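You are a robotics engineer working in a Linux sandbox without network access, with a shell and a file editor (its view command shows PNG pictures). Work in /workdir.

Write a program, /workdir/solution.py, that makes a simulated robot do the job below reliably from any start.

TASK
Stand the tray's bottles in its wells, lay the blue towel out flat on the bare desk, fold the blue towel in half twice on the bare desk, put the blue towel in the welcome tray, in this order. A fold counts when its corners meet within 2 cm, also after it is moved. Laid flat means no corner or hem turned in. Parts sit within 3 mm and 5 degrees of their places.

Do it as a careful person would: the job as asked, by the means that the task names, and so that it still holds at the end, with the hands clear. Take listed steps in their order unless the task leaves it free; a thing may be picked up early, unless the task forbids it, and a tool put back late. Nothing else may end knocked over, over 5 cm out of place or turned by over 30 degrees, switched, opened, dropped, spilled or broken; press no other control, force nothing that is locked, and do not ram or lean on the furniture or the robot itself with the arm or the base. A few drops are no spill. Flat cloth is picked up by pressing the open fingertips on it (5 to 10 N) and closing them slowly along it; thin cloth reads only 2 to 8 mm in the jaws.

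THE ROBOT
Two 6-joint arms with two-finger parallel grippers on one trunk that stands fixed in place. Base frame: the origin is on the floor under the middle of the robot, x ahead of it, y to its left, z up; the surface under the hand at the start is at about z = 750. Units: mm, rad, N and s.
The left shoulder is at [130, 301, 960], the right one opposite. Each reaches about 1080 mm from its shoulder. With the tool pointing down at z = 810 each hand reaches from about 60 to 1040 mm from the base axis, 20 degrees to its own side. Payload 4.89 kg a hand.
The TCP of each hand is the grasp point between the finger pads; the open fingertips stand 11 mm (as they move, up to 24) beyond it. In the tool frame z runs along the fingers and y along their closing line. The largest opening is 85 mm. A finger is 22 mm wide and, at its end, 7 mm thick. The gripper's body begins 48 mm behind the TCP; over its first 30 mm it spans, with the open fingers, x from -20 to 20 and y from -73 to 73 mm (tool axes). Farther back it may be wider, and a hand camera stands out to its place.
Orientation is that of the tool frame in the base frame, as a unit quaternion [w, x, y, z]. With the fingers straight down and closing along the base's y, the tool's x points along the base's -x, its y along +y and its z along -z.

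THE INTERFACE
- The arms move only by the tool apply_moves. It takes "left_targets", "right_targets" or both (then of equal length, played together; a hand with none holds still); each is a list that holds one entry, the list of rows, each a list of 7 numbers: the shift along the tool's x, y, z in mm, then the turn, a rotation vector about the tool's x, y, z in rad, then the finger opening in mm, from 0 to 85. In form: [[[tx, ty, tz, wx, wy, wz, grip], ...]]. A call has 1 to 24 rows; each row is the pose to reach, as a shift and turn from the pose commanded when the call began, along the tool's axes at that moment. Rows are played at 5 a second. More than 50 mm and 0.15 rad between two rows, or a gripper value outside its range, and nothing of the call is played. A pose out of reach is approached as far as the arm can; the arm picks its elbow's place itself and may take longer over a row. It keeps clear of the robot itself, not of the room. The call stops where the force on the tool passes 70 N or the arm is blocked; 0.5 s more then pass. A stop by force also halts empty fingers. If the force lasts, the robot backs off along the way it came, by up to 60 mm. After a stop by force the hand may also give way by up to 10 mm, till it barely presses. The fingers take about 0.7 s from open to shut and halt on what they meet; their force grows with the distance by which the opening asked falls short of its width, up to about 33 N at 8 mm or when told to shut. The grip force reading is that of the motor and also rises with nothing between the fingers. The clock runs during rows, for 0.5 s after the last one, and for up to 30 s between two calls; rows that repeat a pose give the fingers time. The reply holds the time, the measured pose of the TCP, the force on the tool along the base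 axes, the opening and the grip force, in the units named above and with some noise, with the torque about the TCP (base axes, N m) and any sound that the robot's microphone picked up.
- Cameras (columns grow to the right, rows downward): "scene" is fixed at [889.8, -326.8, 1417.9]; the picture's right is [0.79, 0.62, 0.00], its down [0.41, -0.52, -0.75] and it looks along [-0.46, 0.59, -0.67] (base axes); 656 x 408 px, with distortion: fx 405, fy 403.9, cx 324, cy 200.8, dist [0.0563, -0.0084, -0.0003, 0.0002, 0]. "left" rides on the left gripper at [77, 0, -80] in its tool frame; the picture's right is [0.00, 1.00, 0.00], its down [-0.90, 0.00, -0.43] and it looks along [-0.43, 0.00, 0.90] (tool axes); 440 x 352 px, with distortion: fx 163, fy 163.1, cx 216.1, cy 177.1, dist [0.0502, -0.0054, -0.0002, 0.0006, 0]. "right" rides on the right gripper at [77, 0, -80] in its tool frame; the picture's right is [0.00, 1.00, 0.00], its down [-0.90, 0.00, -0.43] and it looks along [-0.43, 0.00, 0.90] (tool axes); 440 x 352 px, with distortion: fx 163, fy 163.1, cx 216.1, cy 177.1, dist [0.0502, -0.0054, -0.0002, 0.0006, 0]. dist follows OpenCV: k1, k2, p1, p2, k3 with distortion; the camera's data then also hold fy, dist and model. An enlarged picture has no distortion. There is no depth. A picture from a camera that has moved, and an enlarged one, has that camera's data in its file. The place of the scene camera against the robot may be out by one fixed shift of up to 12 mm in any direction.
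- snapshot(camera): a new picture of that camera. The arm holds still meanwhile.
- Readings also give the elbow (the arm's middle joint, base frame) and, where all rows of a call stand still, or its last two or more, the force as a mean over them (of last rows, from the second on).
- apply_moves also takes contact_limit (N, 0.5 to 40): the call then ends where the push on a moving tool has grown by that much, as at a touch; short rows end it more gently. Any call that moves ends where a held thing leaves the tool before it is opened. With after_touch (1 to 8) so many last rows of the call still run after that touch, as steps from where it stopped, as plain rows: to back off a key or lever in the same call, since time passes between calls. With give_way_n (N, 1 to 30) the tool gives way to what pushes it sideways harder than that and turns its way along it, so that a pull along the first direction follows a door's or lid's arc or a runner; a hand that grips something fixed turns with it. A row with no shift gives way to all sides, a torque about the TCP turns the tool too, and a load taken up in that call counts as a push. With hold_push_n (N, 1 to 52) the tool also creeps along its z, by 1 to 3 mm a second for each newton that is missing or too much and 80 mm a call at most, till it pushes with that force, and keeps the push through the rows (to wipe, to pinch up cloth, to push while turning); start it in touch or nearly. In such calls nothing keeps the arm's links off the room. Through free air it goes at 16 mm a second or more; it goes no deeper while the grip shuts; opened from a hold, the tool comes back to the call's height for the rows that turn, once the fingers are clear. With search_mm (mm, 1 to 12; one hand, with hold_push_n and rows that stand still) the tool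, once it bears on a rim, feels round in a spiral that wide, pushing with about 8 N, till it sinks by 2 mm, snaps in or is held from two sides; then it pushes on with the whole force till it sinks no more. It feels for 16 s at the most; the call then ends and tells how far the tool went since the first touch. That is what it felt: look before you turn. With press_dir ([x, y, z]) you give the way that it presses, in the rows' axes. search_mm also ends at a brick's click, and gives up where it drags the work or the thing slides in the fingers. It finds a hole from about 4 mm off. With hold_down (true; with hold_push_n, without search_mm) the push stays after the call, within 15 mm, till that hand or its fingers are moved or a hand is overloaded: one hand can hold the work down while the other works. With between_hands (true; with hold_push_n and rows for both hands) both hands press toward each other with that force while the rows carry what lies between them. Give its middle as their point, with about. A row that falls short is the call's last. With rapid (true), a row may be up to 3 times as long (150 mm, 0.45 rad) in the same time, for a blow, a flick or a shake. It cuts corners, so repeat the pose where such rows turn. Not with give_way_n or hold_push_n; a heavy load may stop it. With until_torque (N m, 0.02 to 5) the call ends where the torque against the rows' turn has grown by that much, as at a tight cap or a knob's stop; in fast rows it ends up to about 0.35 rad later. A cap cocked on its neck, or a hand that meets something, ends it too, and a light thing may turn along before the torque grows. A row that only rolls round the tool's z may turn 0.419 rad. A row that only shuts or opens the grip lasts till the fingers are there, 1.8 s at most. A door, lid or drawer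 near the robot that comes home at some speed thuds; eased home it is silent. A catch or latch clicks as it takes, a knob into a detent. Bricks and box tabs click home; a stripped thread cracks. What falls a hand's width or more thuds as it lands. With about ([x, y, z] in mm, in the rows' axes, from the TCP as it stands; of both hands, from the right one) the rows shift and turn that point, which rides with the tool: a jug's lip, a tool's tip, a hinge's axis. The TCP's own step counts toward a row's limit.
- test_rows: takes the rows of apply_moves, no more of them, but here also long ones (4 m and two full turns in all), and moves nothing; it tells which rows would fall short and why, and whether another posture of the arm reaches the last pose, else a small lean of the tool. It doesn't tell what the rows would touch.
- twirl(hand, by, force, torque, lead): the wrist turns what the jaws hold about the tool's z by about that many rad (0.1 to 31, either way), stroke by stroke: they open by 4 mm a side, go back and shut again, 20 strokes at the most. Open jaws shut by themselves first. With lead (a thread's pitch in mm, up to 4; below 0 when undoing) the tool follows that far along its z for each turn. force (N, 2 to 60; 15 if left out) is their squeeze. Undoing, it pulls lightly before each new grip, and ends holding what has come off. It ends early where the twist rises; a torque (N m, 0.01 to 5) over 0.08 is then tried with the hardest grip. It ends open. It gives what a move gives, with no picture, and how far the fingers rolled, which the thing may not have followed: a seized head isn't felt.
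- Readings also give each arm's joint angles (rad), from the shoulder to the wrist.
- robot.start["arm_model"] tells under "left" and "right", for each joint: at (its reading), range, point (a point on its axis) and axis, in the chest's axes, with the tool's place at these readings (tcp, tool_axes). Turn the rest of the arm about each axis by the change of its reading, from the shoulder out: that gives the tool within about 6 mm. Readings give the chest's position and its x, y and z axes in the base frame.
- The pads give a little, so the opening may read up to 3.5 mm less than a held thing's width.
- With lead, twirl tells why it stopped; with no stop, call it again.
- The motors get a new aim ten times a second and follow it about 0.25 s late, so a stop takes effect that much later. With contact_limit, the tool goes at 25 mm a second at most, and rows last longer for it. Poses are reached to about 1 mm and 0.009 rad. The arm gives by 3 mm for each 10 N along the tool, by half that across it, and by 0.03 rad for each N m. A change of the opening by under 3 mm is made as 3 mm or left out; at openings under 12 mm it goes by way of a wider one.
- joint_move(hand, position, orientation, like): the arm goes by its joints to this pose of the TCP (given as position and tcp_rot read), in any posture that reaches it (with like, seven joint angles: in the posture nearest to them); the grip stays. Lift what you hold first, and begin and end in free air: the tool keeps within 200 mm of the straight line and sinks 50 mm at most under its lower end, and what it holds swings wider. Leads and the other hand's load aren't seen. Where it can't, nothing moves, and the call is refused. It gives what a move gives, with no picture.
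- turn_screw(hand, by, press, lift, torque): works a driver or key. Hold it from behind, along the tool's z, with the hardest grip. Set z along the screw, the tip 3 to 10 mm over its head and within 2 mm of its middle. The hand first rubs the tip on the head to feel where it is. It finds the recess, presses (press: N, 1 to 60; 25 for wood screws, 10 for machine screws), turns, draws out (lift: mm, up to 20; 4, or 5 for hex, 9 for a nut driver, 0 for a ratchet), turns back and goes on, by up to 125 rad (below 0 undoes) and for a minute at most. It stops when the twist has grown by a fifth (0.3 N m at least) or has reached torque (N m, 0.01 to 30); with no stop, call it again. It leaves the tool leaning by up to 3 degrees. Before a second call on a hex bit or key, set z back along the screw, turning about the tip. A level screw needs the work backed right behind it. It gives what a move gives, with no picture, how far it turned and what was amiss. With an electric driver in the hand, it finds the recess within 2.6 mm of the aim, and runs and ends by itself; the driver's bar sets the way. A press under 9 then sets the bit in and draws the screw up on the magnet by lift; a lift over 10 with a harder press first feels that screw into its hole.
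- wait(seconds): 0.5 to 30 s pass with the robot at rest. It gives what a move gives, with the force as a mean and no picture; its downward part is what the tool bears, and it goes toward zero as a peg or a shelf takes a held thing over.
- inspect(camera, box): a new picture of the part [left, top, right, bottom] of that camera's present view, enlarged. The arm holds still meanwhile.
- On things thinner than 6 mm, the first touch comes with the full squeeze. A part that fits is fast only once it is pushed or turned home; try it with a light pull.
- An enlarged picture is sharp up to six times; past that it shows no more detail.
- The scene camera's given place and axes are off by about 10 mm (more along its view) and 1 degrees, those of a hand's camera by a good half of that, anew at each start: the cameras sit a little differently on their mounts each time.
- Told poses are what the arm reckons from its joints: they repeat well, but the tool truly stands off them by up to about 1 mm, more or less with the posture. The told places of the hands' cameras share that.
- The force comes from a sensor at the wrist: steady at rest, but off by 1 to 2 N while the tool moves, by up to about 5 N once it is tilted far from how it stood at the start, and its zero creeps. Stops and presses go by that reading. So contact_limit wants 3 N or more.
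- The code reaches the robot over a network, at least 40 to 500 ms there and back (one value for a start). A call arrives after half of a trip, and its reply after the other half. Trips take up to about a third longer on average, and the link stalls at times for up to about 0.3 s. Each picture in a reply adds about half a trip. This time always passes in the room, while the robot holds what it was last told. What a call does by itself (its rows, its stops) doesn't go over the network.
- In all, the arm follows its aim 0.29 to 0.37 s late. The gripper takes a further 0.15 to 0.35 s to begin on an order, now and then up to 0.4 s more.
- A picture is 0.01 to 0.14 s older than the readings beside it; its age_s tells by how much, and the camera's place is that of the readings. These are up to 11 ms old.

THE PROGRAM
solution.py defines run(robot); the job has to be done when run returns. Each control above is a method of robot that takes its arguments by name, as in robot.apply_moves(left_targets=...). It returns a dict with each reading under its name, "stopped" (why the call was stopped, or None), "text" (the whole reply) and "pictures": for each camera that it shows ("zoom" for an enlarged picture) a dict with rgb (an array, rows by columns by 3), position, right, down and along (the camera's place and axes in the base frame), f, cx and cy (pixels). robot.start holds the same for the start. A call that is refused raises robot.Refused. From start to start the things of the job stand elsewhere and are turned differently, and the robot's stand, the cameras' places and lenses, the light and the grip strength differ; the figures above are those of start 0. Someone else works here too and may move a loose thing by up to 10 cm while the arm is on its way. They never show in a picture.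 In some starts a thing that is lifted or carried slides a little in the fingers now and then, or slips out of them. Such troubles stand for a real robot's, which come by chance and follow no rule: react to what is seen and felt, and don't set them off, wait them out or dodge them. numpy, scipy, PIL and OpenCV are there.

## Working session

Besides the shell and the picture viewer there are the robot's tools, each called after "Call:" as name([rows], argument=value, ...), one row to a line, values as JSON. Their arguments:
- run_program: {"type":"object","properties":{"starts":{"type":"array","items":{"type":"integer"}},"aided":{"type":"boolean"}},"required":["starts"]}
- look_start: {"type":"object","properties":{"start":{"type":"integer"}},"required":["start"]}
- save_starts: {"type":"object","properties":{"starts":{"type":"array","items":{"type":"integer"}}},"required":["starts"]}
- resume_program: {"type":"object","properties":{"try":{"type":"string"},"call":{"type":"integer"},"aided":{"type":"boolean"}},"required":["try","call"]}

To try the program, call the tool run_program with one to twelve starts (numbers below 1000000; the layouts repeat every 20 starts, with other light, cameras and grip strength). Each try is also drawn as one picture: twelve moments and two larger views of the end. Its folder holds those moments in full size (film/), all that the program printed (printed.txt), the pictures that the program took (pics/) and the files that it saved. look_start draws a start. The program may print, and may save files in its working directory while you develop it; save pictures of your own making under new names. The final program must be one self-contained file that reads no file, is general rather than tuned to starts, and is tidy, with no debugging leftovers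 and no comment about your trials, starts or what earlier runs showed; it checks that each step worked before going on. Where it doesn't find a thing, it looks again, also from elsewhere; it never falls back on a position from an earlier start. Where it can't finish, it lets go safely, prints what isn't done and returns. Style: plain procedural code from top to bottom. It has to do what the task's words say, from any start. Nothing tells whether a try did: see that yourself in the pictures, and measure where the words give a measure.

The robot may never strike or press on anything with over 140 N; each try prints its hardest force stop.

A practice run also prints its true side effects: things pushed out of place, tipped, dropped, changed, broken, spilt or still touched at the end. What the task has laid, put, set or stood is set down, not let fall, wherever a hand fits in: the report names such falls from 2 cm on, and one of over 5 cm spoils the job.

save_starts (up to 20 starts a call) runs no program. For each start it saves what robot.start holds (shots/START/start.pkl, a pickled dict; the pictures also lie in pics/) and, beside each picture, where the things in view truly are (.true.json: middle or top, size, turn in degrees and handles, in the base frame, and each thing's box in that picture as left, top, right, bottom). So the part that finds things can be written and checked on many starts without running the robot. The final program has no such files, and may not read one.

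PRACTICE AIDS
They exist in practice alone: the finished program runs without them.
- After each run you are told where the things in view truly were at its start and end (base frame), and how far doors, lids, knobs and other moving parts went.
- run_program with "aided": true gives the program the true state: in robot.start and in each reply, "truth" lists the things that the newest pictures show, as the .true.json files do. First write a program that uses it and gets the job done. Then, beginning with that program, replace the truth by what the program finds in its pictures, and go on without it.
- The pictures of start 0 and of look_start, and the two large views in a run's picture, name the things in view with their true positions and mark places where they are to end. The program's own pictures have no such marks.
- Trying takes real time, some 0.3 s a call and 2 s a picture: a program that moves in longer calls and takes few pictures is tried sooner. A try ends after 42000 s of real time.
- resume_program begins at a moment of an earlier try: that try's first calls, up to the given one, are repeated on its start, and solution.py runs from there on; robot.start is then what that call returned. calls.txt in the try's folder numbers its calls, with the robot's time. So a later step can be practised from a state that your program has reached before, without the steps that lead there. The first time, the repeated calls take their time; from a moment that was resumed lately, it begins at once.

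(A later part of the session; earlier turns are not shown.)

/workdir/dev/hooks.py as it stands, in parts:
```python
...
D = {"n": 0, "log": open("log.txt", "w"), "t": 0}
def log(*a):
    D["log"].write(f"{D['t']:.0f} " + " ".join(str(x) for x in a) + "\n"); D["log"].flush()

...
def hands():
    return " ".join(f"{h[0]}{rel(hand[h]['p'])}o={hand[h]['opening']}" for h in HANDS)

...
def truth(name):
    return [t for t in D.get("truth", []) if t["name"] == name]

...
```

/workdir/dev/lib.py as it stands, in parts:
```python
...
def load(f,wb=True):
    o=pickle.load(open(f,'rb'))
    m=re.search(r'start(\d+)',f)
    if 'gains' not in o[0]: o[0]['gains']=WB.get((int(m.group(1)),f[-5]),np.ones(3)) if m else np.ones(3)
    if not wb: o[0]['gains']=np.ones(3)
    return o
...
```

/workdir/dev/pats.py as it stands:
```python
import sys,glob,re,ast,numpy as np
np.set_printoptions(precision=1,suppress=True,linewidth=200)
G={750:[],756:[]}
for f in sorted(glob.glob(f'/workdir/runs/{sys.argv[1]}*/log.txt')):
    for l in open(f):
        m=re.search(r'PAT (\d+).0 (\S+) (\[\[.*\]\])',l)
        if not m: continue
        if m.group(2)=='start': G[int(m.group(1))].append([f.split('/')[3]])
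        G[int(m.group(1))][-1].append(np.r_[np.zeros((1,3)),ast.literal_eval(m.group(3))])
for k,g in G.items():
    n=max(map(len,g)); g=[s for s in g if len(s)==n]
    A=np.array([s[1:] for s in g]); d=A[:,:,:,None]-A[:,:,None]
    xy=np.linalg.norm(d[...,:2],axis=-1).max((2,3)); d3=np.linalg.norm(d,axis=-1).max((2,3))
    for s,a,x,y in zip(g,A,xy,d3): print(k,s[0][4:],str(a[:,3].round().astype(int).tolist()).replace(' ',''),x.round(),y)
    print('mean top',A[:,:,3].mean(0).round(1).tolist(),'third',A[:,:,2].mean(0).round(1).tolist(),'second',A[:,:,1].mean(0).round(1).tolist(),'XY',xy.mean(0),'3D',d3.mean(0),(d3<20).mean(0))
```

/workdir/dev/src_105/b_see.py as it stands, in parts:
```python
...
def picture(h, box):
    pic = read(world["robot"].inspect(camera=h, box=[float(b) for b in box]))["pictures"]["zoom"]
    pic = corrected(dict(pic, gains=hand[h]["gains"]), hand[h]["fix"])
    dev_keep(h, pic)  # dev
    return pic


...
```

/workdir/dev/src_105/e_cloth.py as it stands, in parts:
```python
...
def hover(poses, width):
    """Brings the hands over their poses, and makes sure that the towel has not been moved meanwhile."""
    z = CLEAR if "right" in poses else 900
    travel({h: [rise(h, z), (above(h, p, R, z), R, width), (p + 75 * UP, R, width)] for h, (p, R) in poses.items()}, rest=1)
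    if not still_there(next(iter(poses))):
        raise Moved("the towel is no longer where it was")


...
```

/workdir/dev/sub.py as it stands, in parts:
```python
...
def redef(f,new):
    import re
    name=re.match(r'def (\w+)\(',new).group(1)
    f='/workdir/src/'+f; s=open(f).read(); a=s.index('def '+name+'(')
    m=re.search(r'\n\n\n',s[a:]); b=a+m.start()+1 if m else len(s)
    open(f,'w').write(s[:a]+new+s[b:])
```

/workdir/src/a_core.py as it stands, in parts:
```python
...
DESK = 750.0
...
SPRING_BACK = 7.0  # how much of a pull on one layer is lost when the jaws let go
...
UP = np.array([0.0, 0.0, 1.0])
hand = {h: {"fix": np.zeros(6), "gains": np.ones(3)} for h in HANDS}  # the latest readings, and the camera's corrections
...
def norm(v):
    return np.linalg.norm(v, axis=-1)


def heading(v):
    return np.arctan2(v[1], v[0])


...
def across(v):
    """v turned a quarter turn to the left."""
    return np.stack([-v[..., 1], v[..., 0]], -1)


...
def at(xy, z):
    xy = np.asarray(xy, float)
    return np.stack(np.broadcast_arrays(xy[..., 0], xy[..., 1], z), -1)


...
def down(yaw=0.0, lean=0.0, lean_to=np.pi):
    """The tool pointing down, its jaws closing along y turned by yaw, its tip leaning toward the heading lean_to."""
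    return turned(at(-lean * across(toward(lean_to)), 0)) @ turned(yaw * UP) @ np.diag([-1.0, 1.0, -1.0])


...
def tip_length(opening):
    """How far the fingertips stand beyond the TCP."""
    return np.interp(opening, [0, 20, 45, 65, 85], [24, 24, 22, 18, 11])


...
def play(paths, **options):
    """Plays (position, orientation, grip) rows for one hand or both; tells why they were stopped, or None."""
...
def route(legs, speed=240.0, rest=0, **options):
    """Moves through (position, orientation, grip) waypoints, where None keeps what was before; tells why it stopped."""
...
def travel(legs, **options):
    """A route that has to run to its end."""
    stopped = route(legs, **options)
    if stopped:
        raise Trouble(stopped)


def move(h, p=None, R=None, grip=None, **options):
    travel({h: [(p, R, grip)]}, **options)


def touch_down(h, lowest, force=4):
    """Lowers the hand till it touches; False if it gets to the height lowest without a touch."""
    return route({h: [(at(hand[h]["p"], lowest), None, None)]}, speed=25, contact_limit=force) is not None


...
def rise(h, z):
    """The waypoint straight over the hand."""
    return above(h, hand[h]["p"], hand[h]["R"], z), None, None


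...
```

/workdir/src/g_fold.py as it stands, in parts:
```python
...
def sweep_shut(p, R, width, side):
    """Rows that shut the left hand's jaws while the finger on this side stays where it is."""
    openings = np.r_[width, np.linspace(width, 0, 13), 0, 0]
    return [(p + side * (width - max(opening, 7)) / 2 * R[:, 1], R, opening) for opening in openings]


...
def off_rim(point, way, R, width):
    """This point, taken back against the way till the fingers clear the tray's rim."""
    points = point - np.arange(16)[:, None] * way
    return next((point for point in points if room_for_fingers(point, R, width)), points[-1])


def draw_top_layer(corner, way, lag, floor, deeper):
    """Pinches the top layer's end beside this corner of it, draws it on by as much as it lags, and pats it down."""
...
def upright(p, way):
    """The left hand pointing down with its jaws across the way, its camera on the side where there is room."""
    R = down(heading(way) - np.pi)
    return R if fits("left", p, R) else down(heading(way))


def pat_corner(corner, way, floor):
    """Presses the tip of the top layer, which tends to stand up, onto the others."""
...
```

```bash
cd /workdir && for f in runs/103*/log.txt; do echo $f; grep -E "STACK|TRAY|FOLD2|===" $f | tail -22 | sed -E 's/call .*(along)/\1/' | grep -E "STACK|TRAY|FOLD2" | grep -v "STACK" | awk '{k=$0; sub(/^[0-9]+ /,"",k); if (k!=p) print; p=k}' | cut -c1-140; done
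```

```text
runs/103_start522/log.txt
433 FOLD2 along [-5, -2, -4, 11] across [-2, 4, 2, -5] XY 16 3D 31 z [3, 7, 21, 30]
469 FOLD2 along [-1, 3, 0, -1] across [-2, 3, 2, -2] XY 6 3D 22 z [3, 6, 19, 25]
496 FOLD2 along [-1, 3, 0, -1] across [-3, 2, 1, -1] XY 6 3D 21 z [3, 5, 18, 24]
537 TRAY along [-6, -6, 2, 10] across [-2, 2, 0, 0] XY 16 3D 26 z [9, 14, 25, 29]
565 TRAY along [-1, -1, -3, 4] across [0, 4, -4, 1] XY 9 3D 22 z [9, 14, 21, 30]
580 TRAY along [0, -2, -2, 4] across [-1, 3, -4, 2] XY 9 3D 21 z [9, 14, 21, 29]
runs/103_start524/log.txt
352 FOLD2 along [-3, -2, -4, 10] across [-2, 3, 2, -2] XY 14 3D 28 z [3, 9, 15, 28]
386 FOLD2 along [0, 0, -2, 2] across [-4, 2, 2, -1] XY 6 3D 21 z [3, 9, 15, 24]
412 FOLD2 along [-1, 1, -2, 3] across [-4, 2, 2, 1] XY 6 3D 20 z [3, 9, 15, 22]
453 TRAY along [-10, -11, 3, 18] across [-2, 3, -1, 0] XY 29 3D 34 z [9, 15, 22, 28]
472 TRAY along [-1, -10, 2, 8] across [-1, 2, -1, -1] XY 18 3D 23 z [9, 15, 22, 29]
500 TRAY along [0, -8, 2, 5] across [0, 2, -2, 1] XY 13 3D 22 z [9, 15, 20, 30]
516 TRAY along [0, -9, 2, 6] across [-1, 2, -2, 1] XY 15 3D 19 z [9, 15, 20, 27]
runs/103_start526/log.txt
837 FOLD2 along [-6, -4, -5, 16] across [-5, 4, -2, 3] XY 23 3D 33 z [3, 8, 23, 26]
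871 FOLD2 along [-2, 2, -1, 1] across [-4, 5, 0, -1] XY 9 3D 22 z [3, 9, 17, 25]
903 FOLD2 along [-1, 2, -1, 1] across [-4, 4, 0, 0] XY 9 3D 21 z [3, 9, 16, 24]
950 TRAY along [-8, -4, -4, 16] across [-6, 2, -1, 5] XY 26 3D 33 z [9, 14, 26, 29]
986 TRAY along [-5, 2, 0, 3] across [-4, 5, 1, -3] XY 12 3D 23 z [9, 15, 23, 31]
1004 TRAY along [-5, 2, 1, 2] across [-4, 5, 1, -3] XY 12 3D 22 z [9, 15, 23, 30]
runs/103_start527/log.txt
970 FOLD2 along [1, 1, -7, 5] across [-5, 0, 5, 0] XY 13 3D 19 z [3, 8, 13, 21]
1002 FOLD2 along [1, 1, -7, 5] across [-5, 0, 4, 2] XY 13 3D 19 z [3, 8, 12, 20]
1044 TRAY along [-6, -6, 0, 13] across [-5, -2, 4, 3] XY 21 3D 27 z [9, 14, 19, 26]
1075 TRAY along [-5, -5, 2, 8] across [-4, 0, 5, -2] XY 14 3D 21 z [9, 14, 20, 26]
1105 TRAY along [-2, -2, -5, 8] across [-2, 2, 1, 0] XY 13 3D 22 z [9, 14, 20, 28]
1135 TRAY along [-1, -1, -5, 8] across [-2, 2, -1, 1] XY 13 3D 21 z [9, 14, 21, 28]
1152 TRAY along [-1, -1, -4, 7] across [-3, 1, -1, 3] XY 12 3D 21 z [9, 14, 20, 27]
runs/103_start528/log.txt
354 FOLD2 along [-3, -2, -5, 11] across [-2, 2, 2, -1] XY 16 3D 29 z [3, 8, 16, 28]
383 FOLD2 along [2, 4, -13, 7] across [-9, -4, 0, 14] XY 24 3D 26 z [3, 8, 14, 15]
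411 FOLD2 along [1, 3, 5, -10] across [-6, 1, 11, -6] XY 23 3D 23 z [3, 8, 17, 19]
440 FOLD2 along [-10, -8, 18, 0] across [-12, -6, 16, 3] XY 40 3D 42 z [3, 8, 15, 19]
runs/103_start530/log.txt
524 FOLD2 along [-5, -6, -1, 13] across [-7, 1, 5, 0] XY 19 3D 30 z [3, 8, 19, 26]
556 FOLD2 along [-1, -2, 2, 1] across [-7, 1, 5, 1] XY 12 3D 22 z [3, 8, 16, 23]
584 FOLD2 along [-1, -3, 1, 2] across [-9, -1, 5, 4] XY 14 3D 22 z [3, 8, 16, 21]
626 TRAY along [-13, -14, 6, 20] across [-7, 0, 3, 4] XY 35 3D 40 z [9, 14, 23, 27]
645 TRAY along [-5, -9, 4, 9] across [-4, 1, 2, 1] XY 18 3D 27 z [9, 15, 26, 31]
676 TRAY along [-2, -7, 5, 4] across [-3, 2, 4, -2] XY 12 3D 21 z [9, 15, 23, 29]
692 TRAY along [-2, -7, 5, 4] across [-3, 1, 4, -1] XY 12 3D 21 z [9, 18, 22, 29]
runs/103_start532/log.txt
456 FOLD2 along [-6, -4, -2, 12] across [-1, 5, 2, -5] XY 19 3D 32 z [4, 10, 16, 30]
458 FOLD2 along [-6, -5, -2, 12] across [-1, 5, 2, -5] XY 19 3D 32 z [4, 10, 16, 30]
493 FOLD2 along [-3, -1, 1, 4] across [-4, 2, 0, 1] XY 8 3D 23 z [4, 10, 15, 26]
523 FOLD2 along [1, 2, -7, 3] across [-1, 5, -4, -1] XY 13 3D 22 z [4, 10, 17, 26]
553 FOLD2 along [2, 2, -7, 3] across [-1, 5, -3, 0] XY 12 3D 20 z [3, 9, 16, 23]
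598 TRAY along [-4, -4, -2, 10] across [-1, 4, -3, 0] XY 15 3D 24 z [9, 15, 22, 28]
632 TRAY along [-3, -3, 2, 5] across [0, 5, -3, -2] XY 10 3D 21 z [9, 15, 22, 28]
649 TRAY along [-4, -3, 1, 5] across [-1, 4, -3, -1] XY 10 3D 21 z [9, 15, 22, 28]
runs/103_start535/log.txt
491 FOLD2 along [-4, -3, -6, 13] across [-5, 6, 5, -6] XY 23 3D 30 z [3, 5, 23, 26]
529 FOLD2 along [-2, 0, -4, 7] across [-9, 2, 2, 4] XY 15 3D 27 z [3, 6, 18, 25]
559 FOLD2 along [-1, 0, -4, 5] across [-7, 4, 4, -1] XY 12 3D 21 z [3, 5, 15, 22]
588 FOLD2 along [-1, 0, -4, 5] across [-8, 4, 4, 1] XY 13 3D 21 z [3, 5, 14, 21]
631 TRAY along [-11, -11, 2, 19] across [-8, 2, 3, 2] XY 32 3D 36 z [9, 11, 21, 27]
651 TRAY along [-1, -8, -1, 11] across [-6, 4, 1, 1] XY 19 3D 23 z [9, 14, 20, 27]
682 TRAY along [1, -7, 0, 6] across [-6, 5, 1, -1] XY 14 3D 22 z [9, 10, 21, 27]
698 TRAY along [1, -7, 0, 6] across [-6, 4, 1, 2] XY 13 3D 21 z [9, 10, 21, 27]
runs/103_start537/log.txt
930 FOLD2 along [-5, 13, -6, -1] across [17, -42, 14, 12] XY 62 3D 62 z [3, 3, 11, 21]
958 FOLD2 along [-5, 13, -6, -2] across [17, -44, 14, 13] XY 63 3D 63 z [3, 3, 9, 18]
1000 TRAY along [-3, -18, 4, 17] across [-39, 11, 12, 16] XY 58 3D 62 z [9, 11, 23, 32]
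1018 TRAY along [6, -2, -11, 7] across [-35, 9, 14, 11] XY 52 3D 53 z [9, 17, 22, 24]
1046 TRAY along [-7, 4, 0, 3] across [17, -34, 8, 10] XY 52 3D 52 z [9, 9, 23, 32]
1074 TRAY along [-7, 5, -1, 3] across [17, -37, 8, 12] XY 55 3D 55 z [9, 9, 23, 32]
1106 TRAY along [-1, -3, 0, 4] across [-36, 12, 10, 14] XY 50 3D 61 z [9, 12, 32, 44]
1134 TRAY along [-31, -24, -27, 82] across [2, -49, -1, 48] XY 144 3D 146 z [9, 9, 36, 36]
runs/103_start538/log.txt
292 FOLD2 along [-7, -4, -3, 14] across [-7, 3, 9, -5] XY 22 3D 30 z [6, 8, 14, 28]
322 FOLD2 along [-3, -1, 0, 5] across [-11, 0, 6, 4] XY 17 3D 25 z [5, 9, 13, 24]
347 FOLD2 along [-4, -1, 0, 5] across [-12, -1, 6, 6] XY 20 3D 26 z [5, 8, 13, 22]
390 TRAY along [-9, -16, 3, 22] across [-9, 1, 2, 7] XY 39 3D 41 z [9, 14, 19, 28]
409 TRAY along [2, -11, -4, 13] across [-5, 1, 0, 4] XY 25 3D 26 z [9, 22, 24, 30]
442 TRAY along [-8, 5, 1, 3] across [2, -4, 1, 0] XY 15 3D 23 z [9, 10, 22, 29]
463 TRAY along [-8, 5, 1, 2] across [2, -4, 1, 0] XY 15 3D 22 z [9, 10, 22, 29]
runs/103_start557/log.txt
422 FOLD2 along [-6, -4, -4, 13] across [-4, 1, 3, -1] XY 19 3D 31 z [3, 12, 21, 27]
455 FOLD2 along [-2, 0, 0, 1] across [-2, 4, 5, -6] XY 11 3D 21 z [3, 11, 18, 23]
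481 FOLD2 along [-2, 1, 0, 1] across [-3, 3, 5, -4] XY 9 3D 19 z [3, 11, 18, 22]
523 TRAY along [-8, -14, 3, 19] across [-2, 2, -1, 1] XY 33 3D 35 z [9, 16, 24, 29]
550 TRAY along [-5, -12, 11, 6] across [0, 3, 1, -4] XY 23 3D 24 z [9, 16, 24, 27]
577 TRAY along [0, -6, 0, 6] across [-1, 2, 0, -2] XY 14 3D 20 z [9, 16, 23, 28]
603 TRAY along [4, -3, -4, 2] across [-2, 2, 1, -1] XY 8 3D 20 z [9, 16, 22, 29]
618 TRAY along [4, -2, -4, 2] across [-2, 2, 0, 1] XY 8 3D 18 z [9, 15, 21, 27]
runs/103_start558/log.txt
389 FOLD2 along [-5, -1, -1, 8] across [-8, 4, 1, 2] XY 16 3D 23 z [4, 6, 14, 21]
419 FOLD2 along [-5, -1, -2, 8] across [-5, 7, -6, 4] XY 16 3D 24 z [4, 6, 16, 22]
450 FOLD2 along [-5, -2, -1, 8] across [-5, 6, -8, 6] XY 17 3D 24 z [4, 7, 15, 21]
480 FOLD2 along [-3, 1, -4, 6] across [-2, 8, -8, 2] XY 17 3D 20 z [4, 7, 15, 21]
508 FOLD2 along [-2, 1, -5, 6] across [-4, 7, -7, 4] XY 15 3D 21 z [3, 7, 15, 21]
554 TRAY along [-3, -7, -7, 16] across [-5, 5, -1, 2] XY 23 3D 27 z [9, 13, 21, 27]
586 TRAY along [2, -1, -9, 9] across [-3, 7, -7, 3] XY 21 3D 21 z [9, 14, 23, 27]
617 TRAY along [2, -1, -10, 8] across [-3, 7, -11, 6] XY 25 3D 25 z [9, 14, 23, 27]
647 TRAY along [4, 0, -10, 6] across [-2, 8, -10, 5] XY 23 3D 24 z [9, 14, 22, 29]
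669 TRAY along [4, 1, 6, -10] across [-5, 6, 8, -10] XY 24 3D 24 z [9, 14, 26, 26]
```

```bash
cd /workdir && python3 dev/pats.py 100 | cut -c1-260
```

```text
750 start440 [[-2,-5,22],[-2,-6,21],[-3,-8,19],[-3,-12,16]] [ 6.  7.  9. 12.] [22.7 21.9 20.8 20.2]
750 start442 [[-10,-4,20],[-11,-5,20],[-12,-9,17],[-12,-11,14]] [11. 13. 15. 16.] [22.9 23.6 22.6 21.5]
750 start443 [[-4,-4,22],[-3,-5,21],[-4,-7,19],[-6,-13,16]] [ 6.  6.  8. 14.] [22.7 21.8 20.6 21.2]
750 start444 [[-3,-1,21],[-4,-1,21],[-4,-3,19],[-3,-7,17]] [5. 6. 5. 8.] [21.2 21.4 19.7 18.6]
750 start448 [[-1,1,22],[-2,1,22],[-2,-1,20],[-2,-4,19]] [5. 6. 4. 5.] [22.  22.1 20.1 19.5]
750 start451 [[-5,-4,20],[-4,-5,19],[-4,-8,18],[-4,-13,17]] [ 6.  6.  9. 14.] [21.  20.  20.1 21.7]
750 start452 [[-2,-6,21],[-3,-7,21],[-2,-9,19],[-3,-14,16]] [ 7.  8.  9. 14.] [21.9 22.3 21.1 21.4]
750 start455 [[-4,-5,20],[-4,-6,20],[-3,-7,18],[-6,-12,15]] [ 6.  7.  8. 13.] [21.  21.3 19.5 19.9]
750 start456 [[-5,-8,19],[-4,-8,18],[-4,-10,18],[-4,-14,17]] [11. 12. 12. 15.] [21.2 20.1 21.  22.4]
750 start477 [[-3,-1,20],[-2,-2,21],[-2,-4,19],[-1,-7,19]] [ 9.  9. 10. 11.] [20.2 21.2 19.5 20.3]
750 start478 [[-6,-5,19],[-6,-6,19],[-7,-12,17],[-7,-15,15]] [18. 18. 18. 19.] [20.5 20.8 22.  22.4]
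mean top [[-4.2, -3.7, 20.5], [-4.3, -4.5, 20.3], [-4.5, -7.0, 18.5], [-4.7, -11.0, 16.5]] third [[-1.3, -5.5, 12.5], [-1.3, -6.0, 12.3], [-1.0, -6.4, 11.8], [-0.8, -7.4, 11.6]] second [[-1.1, -6.4, 5.3], [-0.9, -6.8, 5.1], [-1.2, -6.6, 4.9], [-1.5, -7.3, 4.7]
756 start440 [[-7,-2,17],[-6,-3,17],[-7,-5,17],[-8,-8,15]] [16. 14. 16. 18.] [19.5 18.4 19.3 20.4]
756 start442 [[-4,1,18],[-5,1,17],[-6,-1,17],[-7,-4,16]] [16. 14. 15. 16.] [18.5 17.7 18.1 17.9]
756 start443 [[-4,0,18],[-3,-1,17],[-3,-3,17],[-3,-6,16]] [14. 13. 14. 16.] [18.4 17.3 17.8 17.4]
756 start444 [[-5,1,19],[-5,0,18],[-6,-1,18],[-6,-7,15]] [17. 17. 18. 21.] [22.  22.  22.8 23.8]
756 start448 [[-1,3,19],[-1,3,19],[-1,3,19],[-1,2,18]] [8. 8. 7. 7.] [19.3 19.3 19.3 18.1]
756 start451 [[-4,1,19],[-4,0,19],[-3,-1,18],[-3,-4,15]] [13. 13. 12. 14.] [19.4 19.9 18.4 20.8]
756 start452 [[-4,-2,19],[-3,-3,18],[-3,-5,17],[-4,-10,15]] [13. 13. 14. 16.] [19.5 18.5 18.  18.3]
756 start455 [[-1,2,18],[-1,1,18],[-1,2,18],[-1,-1,16]] [11. 11. 11. 11.] [18.1 18.1 18.1 16.3]
756 start456 [[-2,-4,18],[0,-3,17],[2,-4,18],[3,-10,18]] [ 9.  8.  8. 11.] [18.5 17.3 18.5 21. ]
756 start478 [[-6,-5,17],[-5,-7,17],[-4,-8,16],[-4,-17,14]] [19. 18. 17. 19.] [23.1 22.2 21.  22.4]
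mean top [[-3.8, -0.4, 18.2], [-3.4, -1.2, 17.7], [-3.3, -2.3, 17.5], [-3.5, -6.5, 15.8]] third [[4.2, 1.3, 12.5], [4.3, 1.0, 11.9], [4.2, 1.2, 12.0], [4.1, 1.3, 11.8]] second [[8.7, -2.4, 5.7], [8.7, -2.4, 4.9], [8.9, -2.3, 5.1], [8.9, -1.9, 4.4]] XY [13.6 13
```

```bash
cd /workdir && cat > dev/ba.py <<'E'
import sys,glob,json,numpy as np,cv2
for run,name in zip(sys.argv[1:],'ab'):
    tiles=[]
    for d in sorted(glob.glob(f'/workdir/runs/{run}_*')):
        fs=[f for f in sorted(glob.glob(d+'/pics/*_zoom.json')) if json.load(open(f))['f']>500][-2:]
        for f in fs:
            t=cv2.resize(cv2.imread(f[:-4]+'png'),(480,384),interpolation=cv2.INTER_CUBIC)[20:330]; t=(np.clip(t/np.percentile(t,98),0,1)**0.7*255).astype(np.uint8)
            cv2.putText(t,d[-3:]+' '+f[-13:-10],(5,20),0,0.7,(255,255,255),2); tiles.append(t)
    cv2.imwrite(f'/workdir/view/{name}.png',np.vstack([np.hstack(tiles[i:i+4]) for i in range(0,len(tiles),4)]))
E
python3 dev/ba.py 104 105
```

```text
(no output)
```

View /workdir/view/a.png

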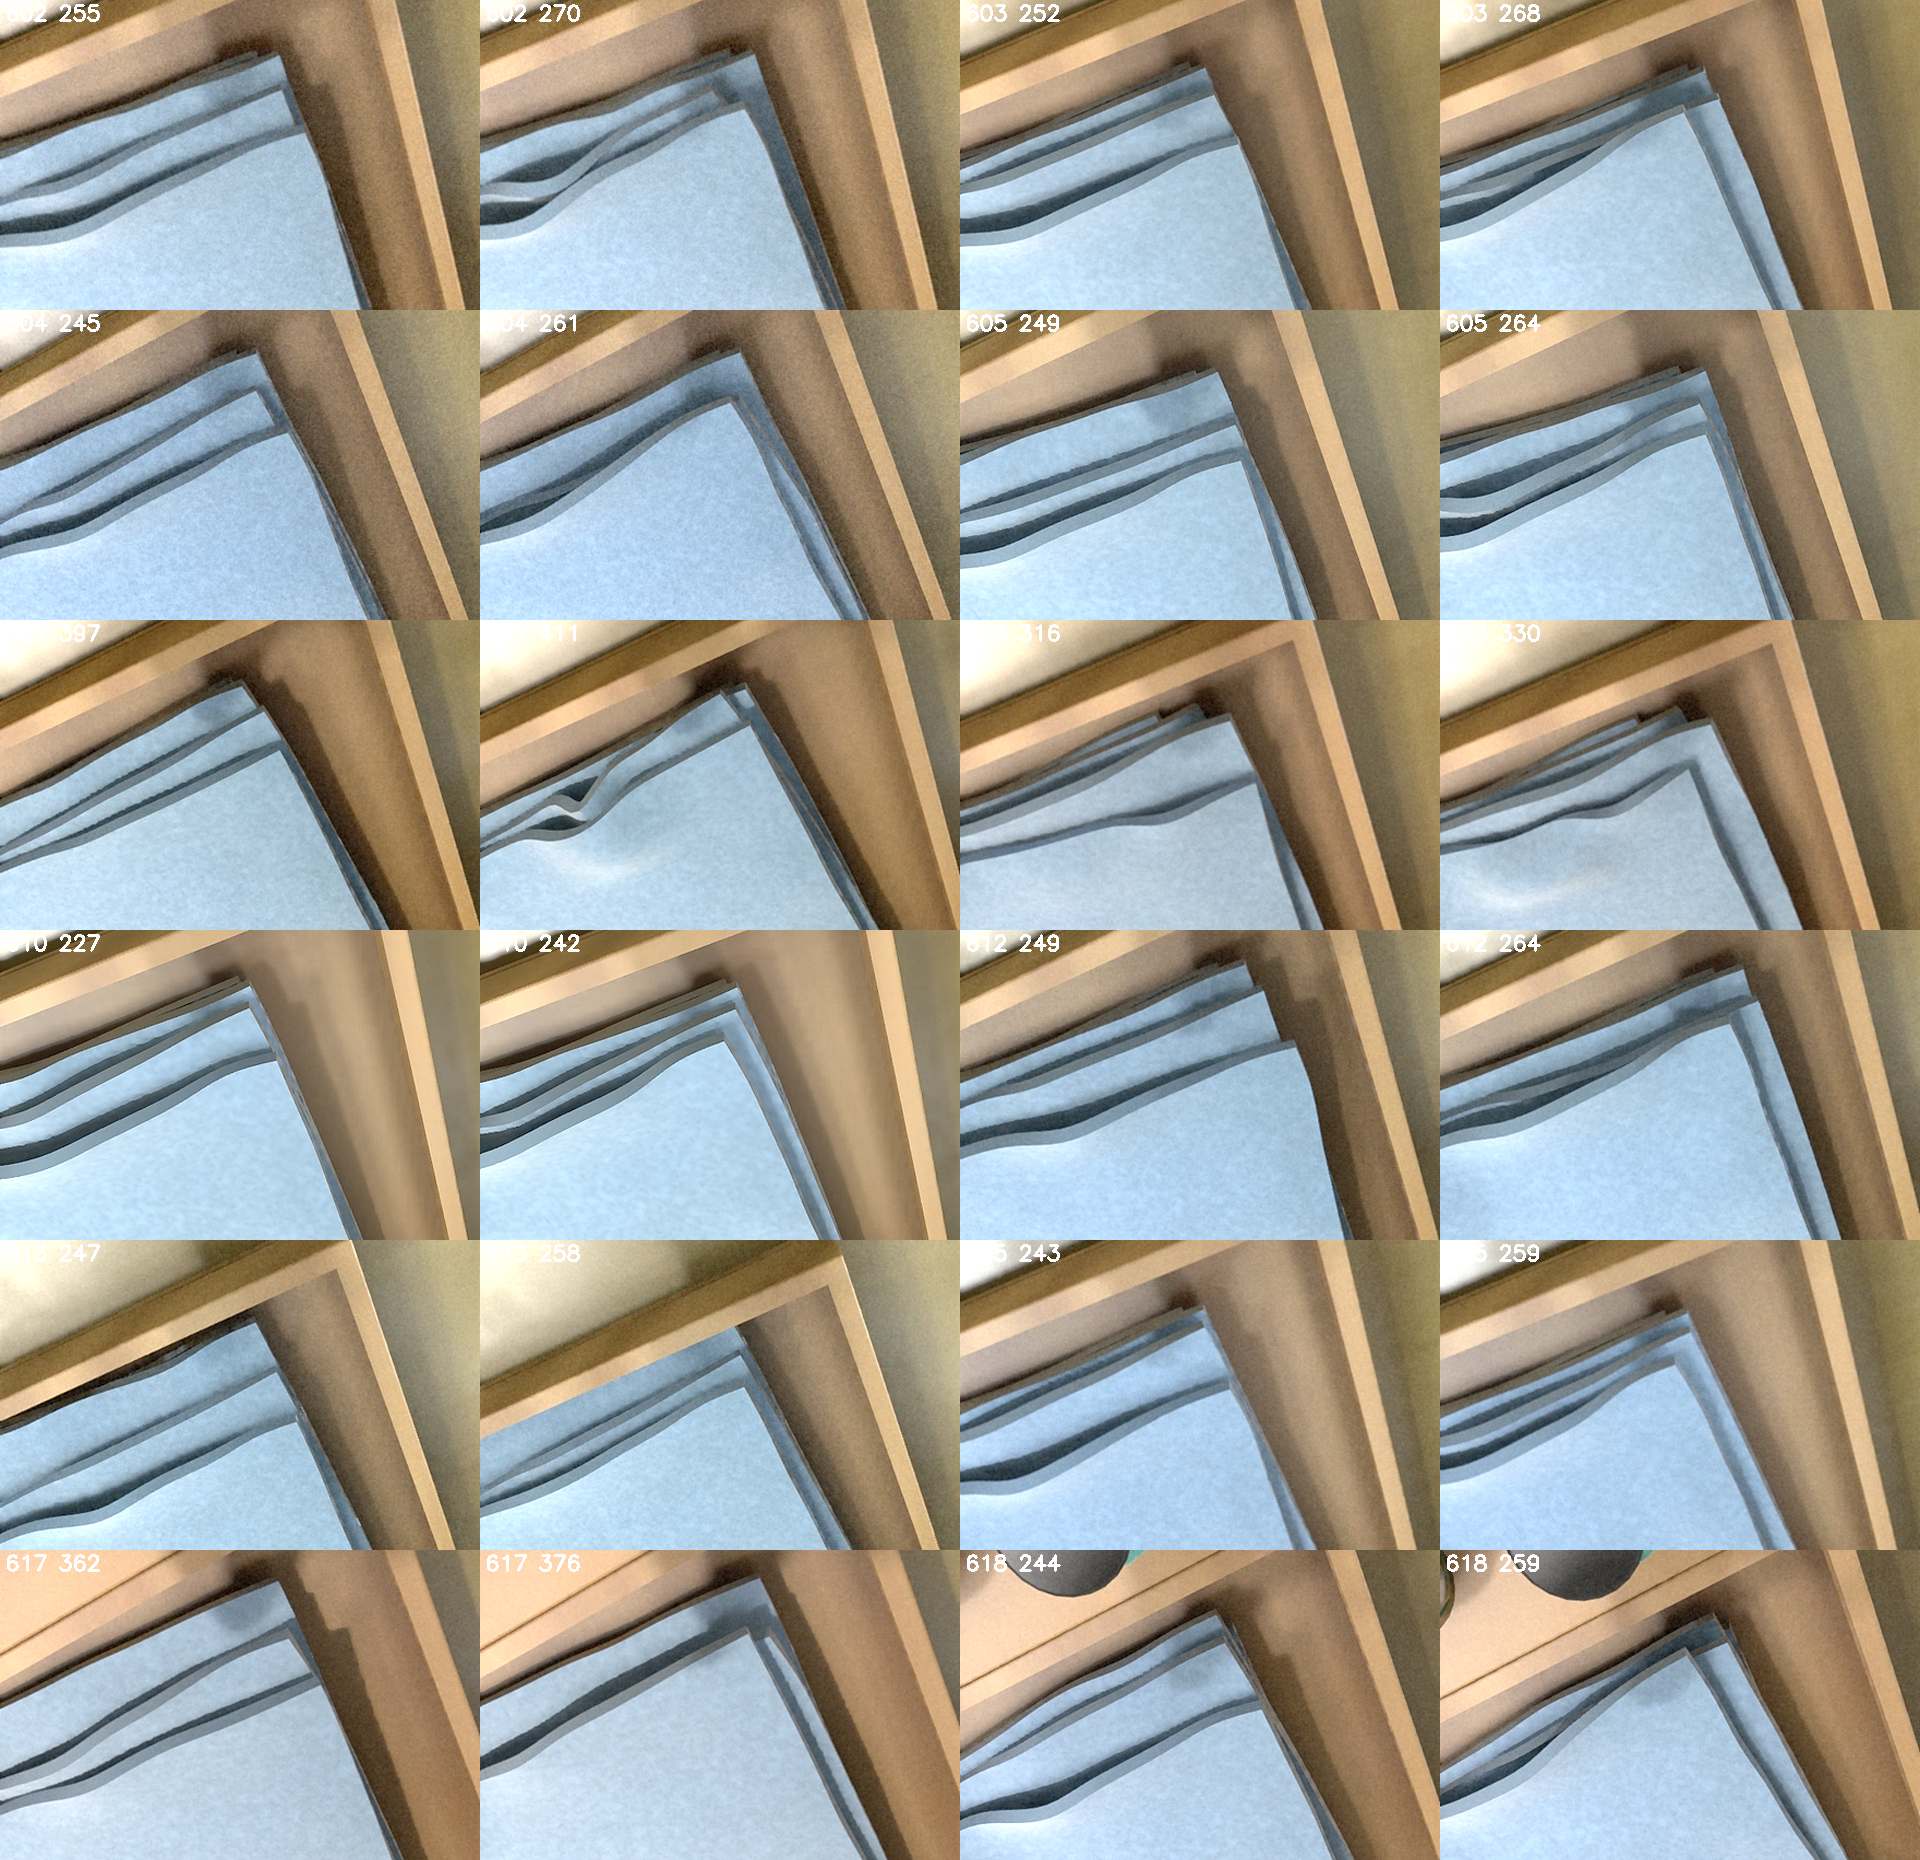

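View /workdir/view/b.png

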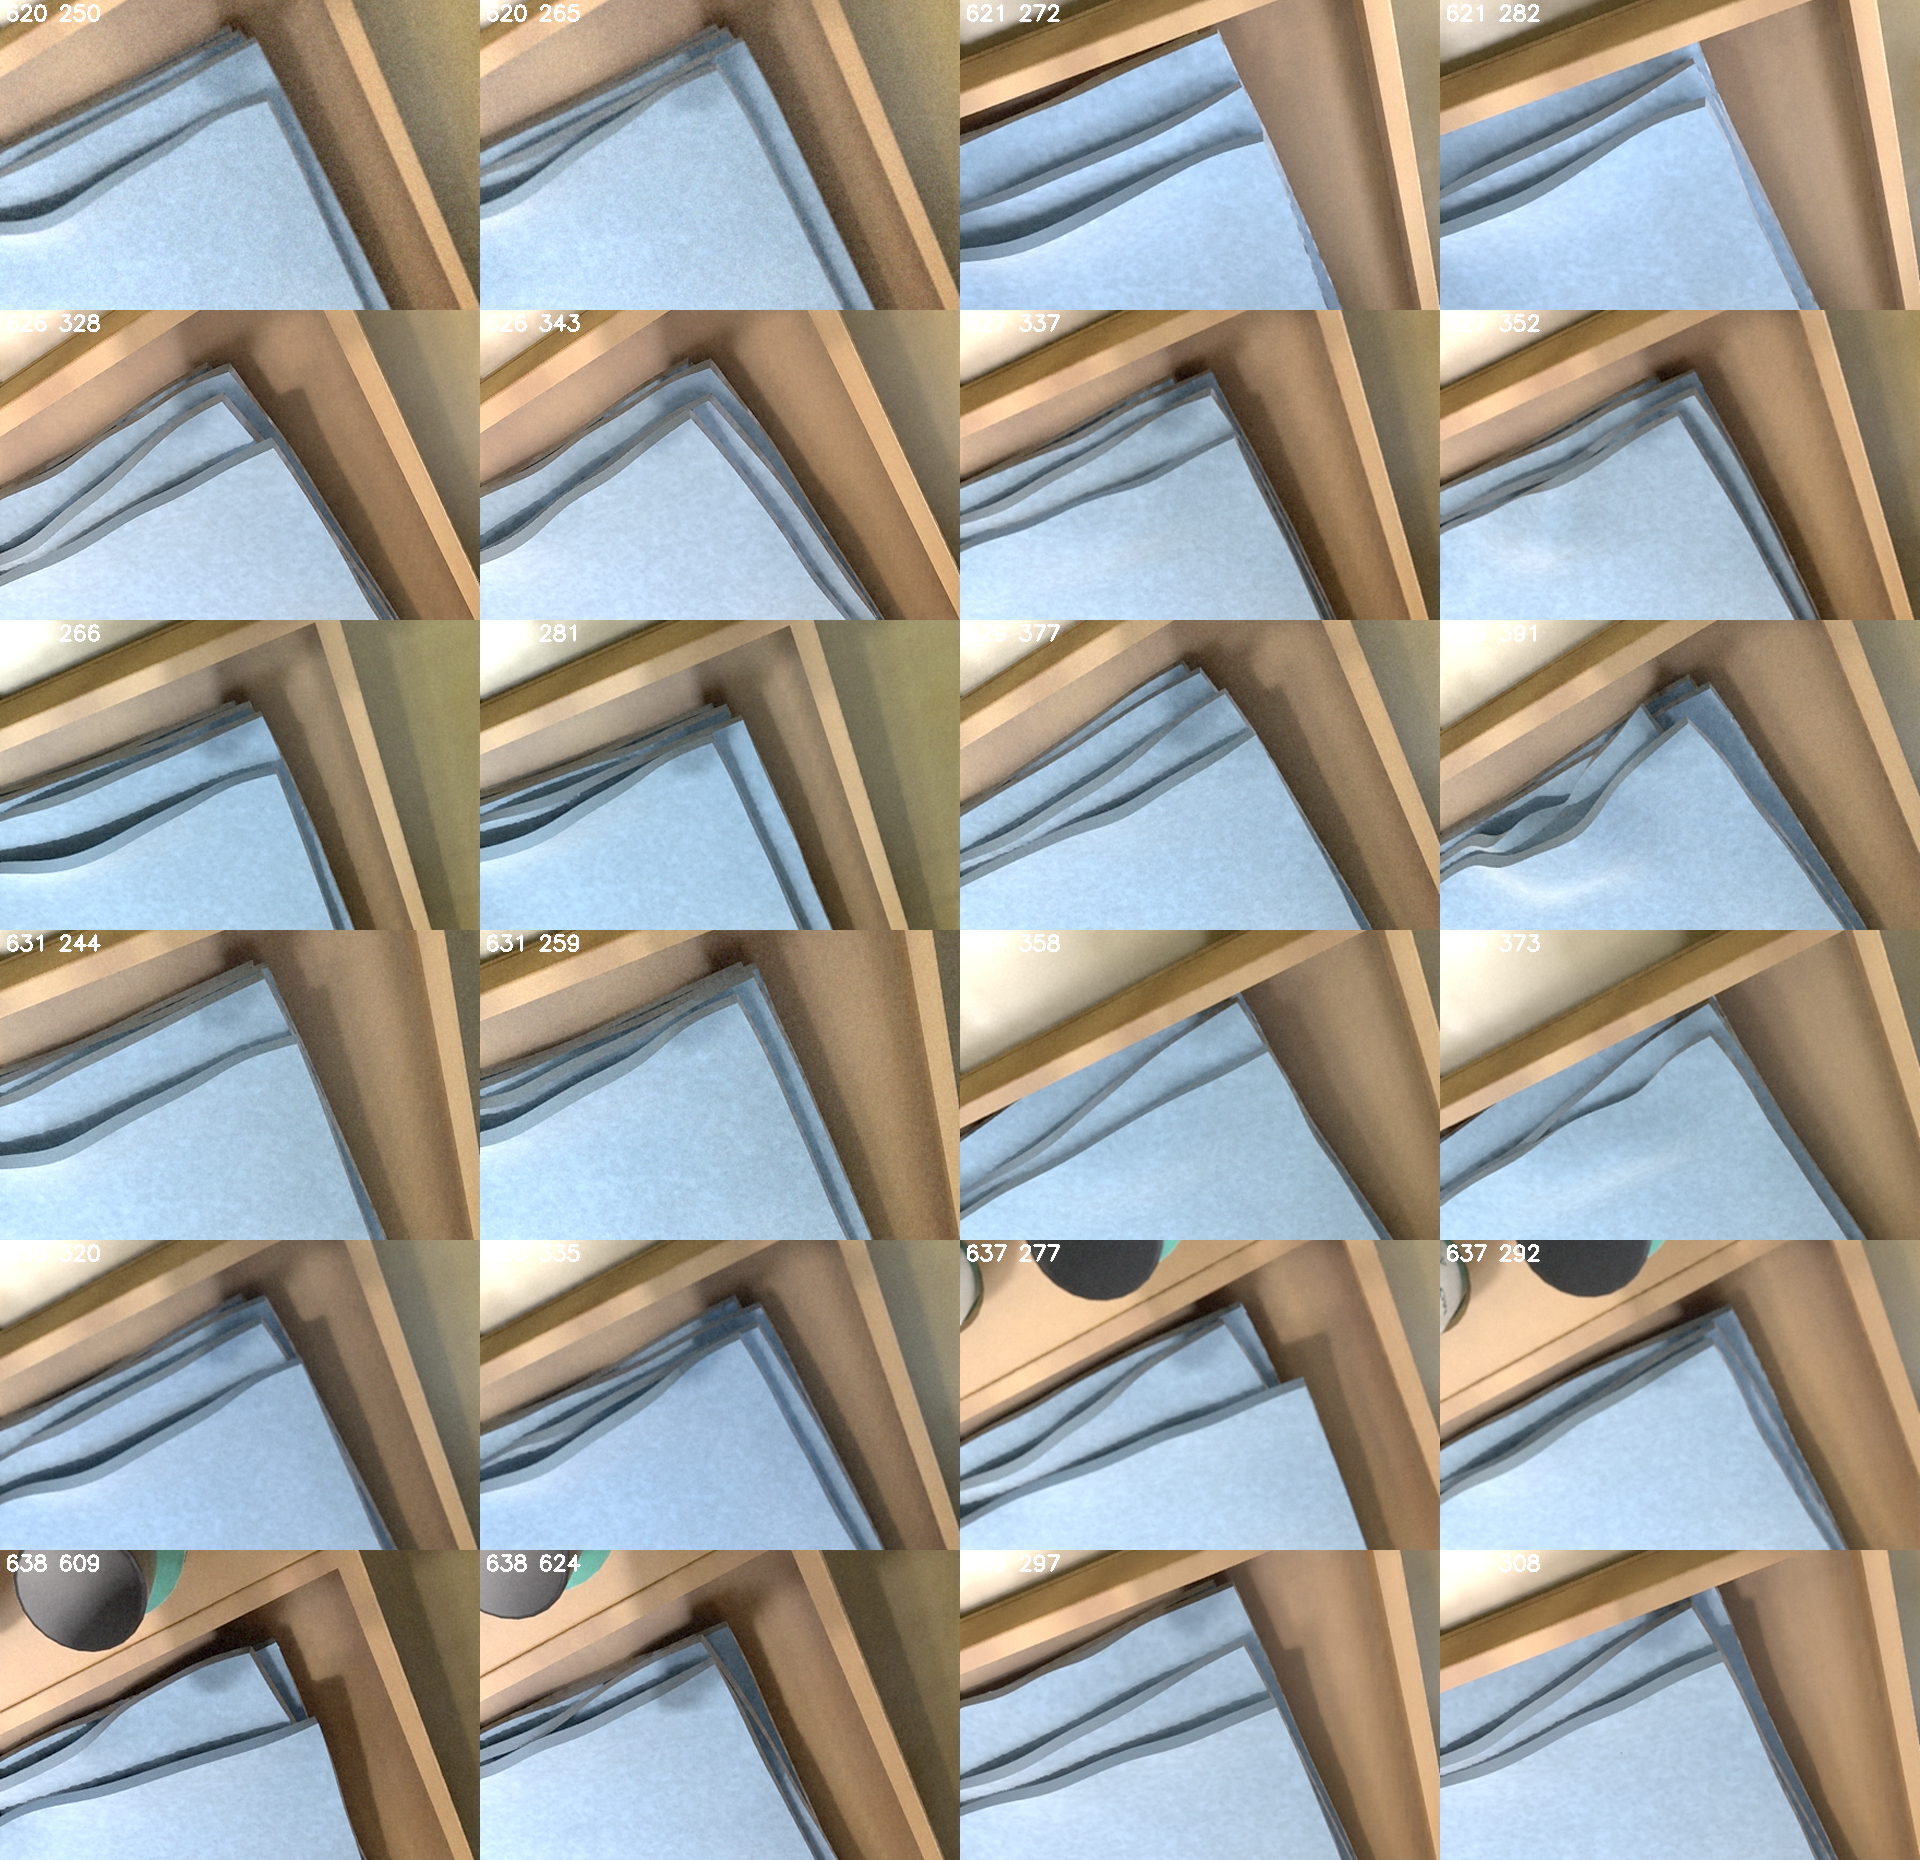

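```bash
cd /workdir && cat dev/pat.py; python3 - <<'E'
import sys; sys.path.insert(0,'dev')
from sub import *
redef('g_fold.py','''def draw_top_layer(corner, way, lag, floor, deeper):
    """Pinches the top layer's end beside this corner of it, draws it on by as much as it lags, and pats it down."""
    R = down(heading(way) - np.pi / 2)
    beside, height = (40, 17.5) if floor == DESK else (32, 18.5)
    p = at(off_rim(corner - 10 * way + beside * across(way), way, R, 40), floor + height - deeper + tip_length(40))
    hover({"left": (p, R)}, 40)
    move("left", p, speed=60)
    log("down", hands(), D["last"]["left_force"], ((p[:2] - corner) @ way).round())  # dev
    play({"left": [(q + (tip_length(opening) - tip_length(40)) * UP, R, opening) for q, _, opening in sweep_shut(p, R, 40, -1)]})
    log("top layer", hands(), D["last"]["left_force"])  # dev
    p, two_layers = hand["left"]["p"], hand["left"]["opening"] > 5.9
    shift = 0.7 * lag if two_layers else lag + np.clip(lag @ way, 0, SPRING_BACK) * way + 2 * across(way)
    shift = shift * min(1, 30 / norm(shift))
    travel({"left": [(p + at(part * shift, z), None, None) for part, z in ((0, 25), (1, 25), (1, 4))]}, speed=60)
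    move("left", grip=40, rest=3)
    pat = corner + shift - 14 * way + 18 * across(way)
    travel({"left": [(p + at(shift + 18 * way, 28), None, None), (at(pat, floor + 90), None, None)]}, speed=80)
    move("left", grip=0, rest=2)
    move("left", at(pat, floor + 65), speed=60)
    touch_down("left", floor + 20, 12)
''')
redef('g_fold.py','''def pat_corner(corner, way, floor):
    """Presses the tip of the top layer, which tends to stand up, onto the others."""
    R = upright(at(corner - 5 * across(way), floor + 10 + tip_length(0)), way)
    spots = [at(off_rim(corner + out * (0.6 * way - across(way)), way, R, 0), floor + 20 + tip_length(0)) for out in (0, 4)]
    hover({"left": (spots[0], R)}, 0)
    dev_pat("start", floor, way)  # dev
    for p in spots:
        travel({"left": [rise("left", p[2] + 15), (p + 15 * UP, None, None)]}, speed=100)
        touch_down("left", floor + 15, 14)
        dev_pat("pat", floor, way)  # dev
''')
E
cat >> dev/folds.py <<'E'

def dev_pat(tag, floor, way):
    if not truth("blue towel"):
        return
    if tag != "start":
        route({"left": [rise("left", floor + 70)]}, rest=2)
        picture("left", [60, 100, 380, 351])
    c = np.array(truth("blue towel")[0]["own_corners"]); c = c[np.argsort(c[:, 2])]; c = c - c[0]
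    log("PAT", floor, tag, np.c_[c[:, :2] @ np.c_[way, across(way)], c[:, 2]][1:].round(1).tolist())
E
dev/b.sh "impatience=1, patience=1000"
```

```text
def pat_corner(corner, way, floor):
    A = np.c_[way, across(way)]
    def state(tag):
        c = np.array(truth("blue towel")[0]["own_corners"])
        if tag == "start": D["order"] = np.argsort(c[:, 2])
        c = c[D["order"]]
        log("PAT", floor, tag, np.c_[(c[:, :2] - c[0, :2]) @ A, c[:, 2] - c[0, 2]][1:].round(1).tolist(), ((corner - c[3, :2]) @ A).round(1).tolist())
    state("start")
    outs = P["pats"]
    spots = [at(corner + A @ out[:2], floor + 20 + tip_length(0)) for out in outs]
    R = upright(spots[-1] - 10 * UP, way)
    hover({"left": (spots[0], R)}, 0)
    for out, spot in zip(outs, spots):
        while not room_for_fingers(spot[:2], R, 0) and norm(spot[:2] - corner) < 15:
            spot = spot - at(way, 0)
        travel({"left": [rise("left", spot[2] + 15), (spot + 15 * UP, None, None)]}, speed=100)
        touch_down("left", floor + 15, out[2])
        f, z = D["last"]["left_force"][2], fingertips("left")[2] - floor
        travel({"left": [rise("left", spot[2] + 30)]}, speed=100, rest=2)
        picture("left", [60, 100, 380, 351])
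        state(f"{out[0]},{out[1]},{out[2]}:{f},{z:.1f}")
built
```

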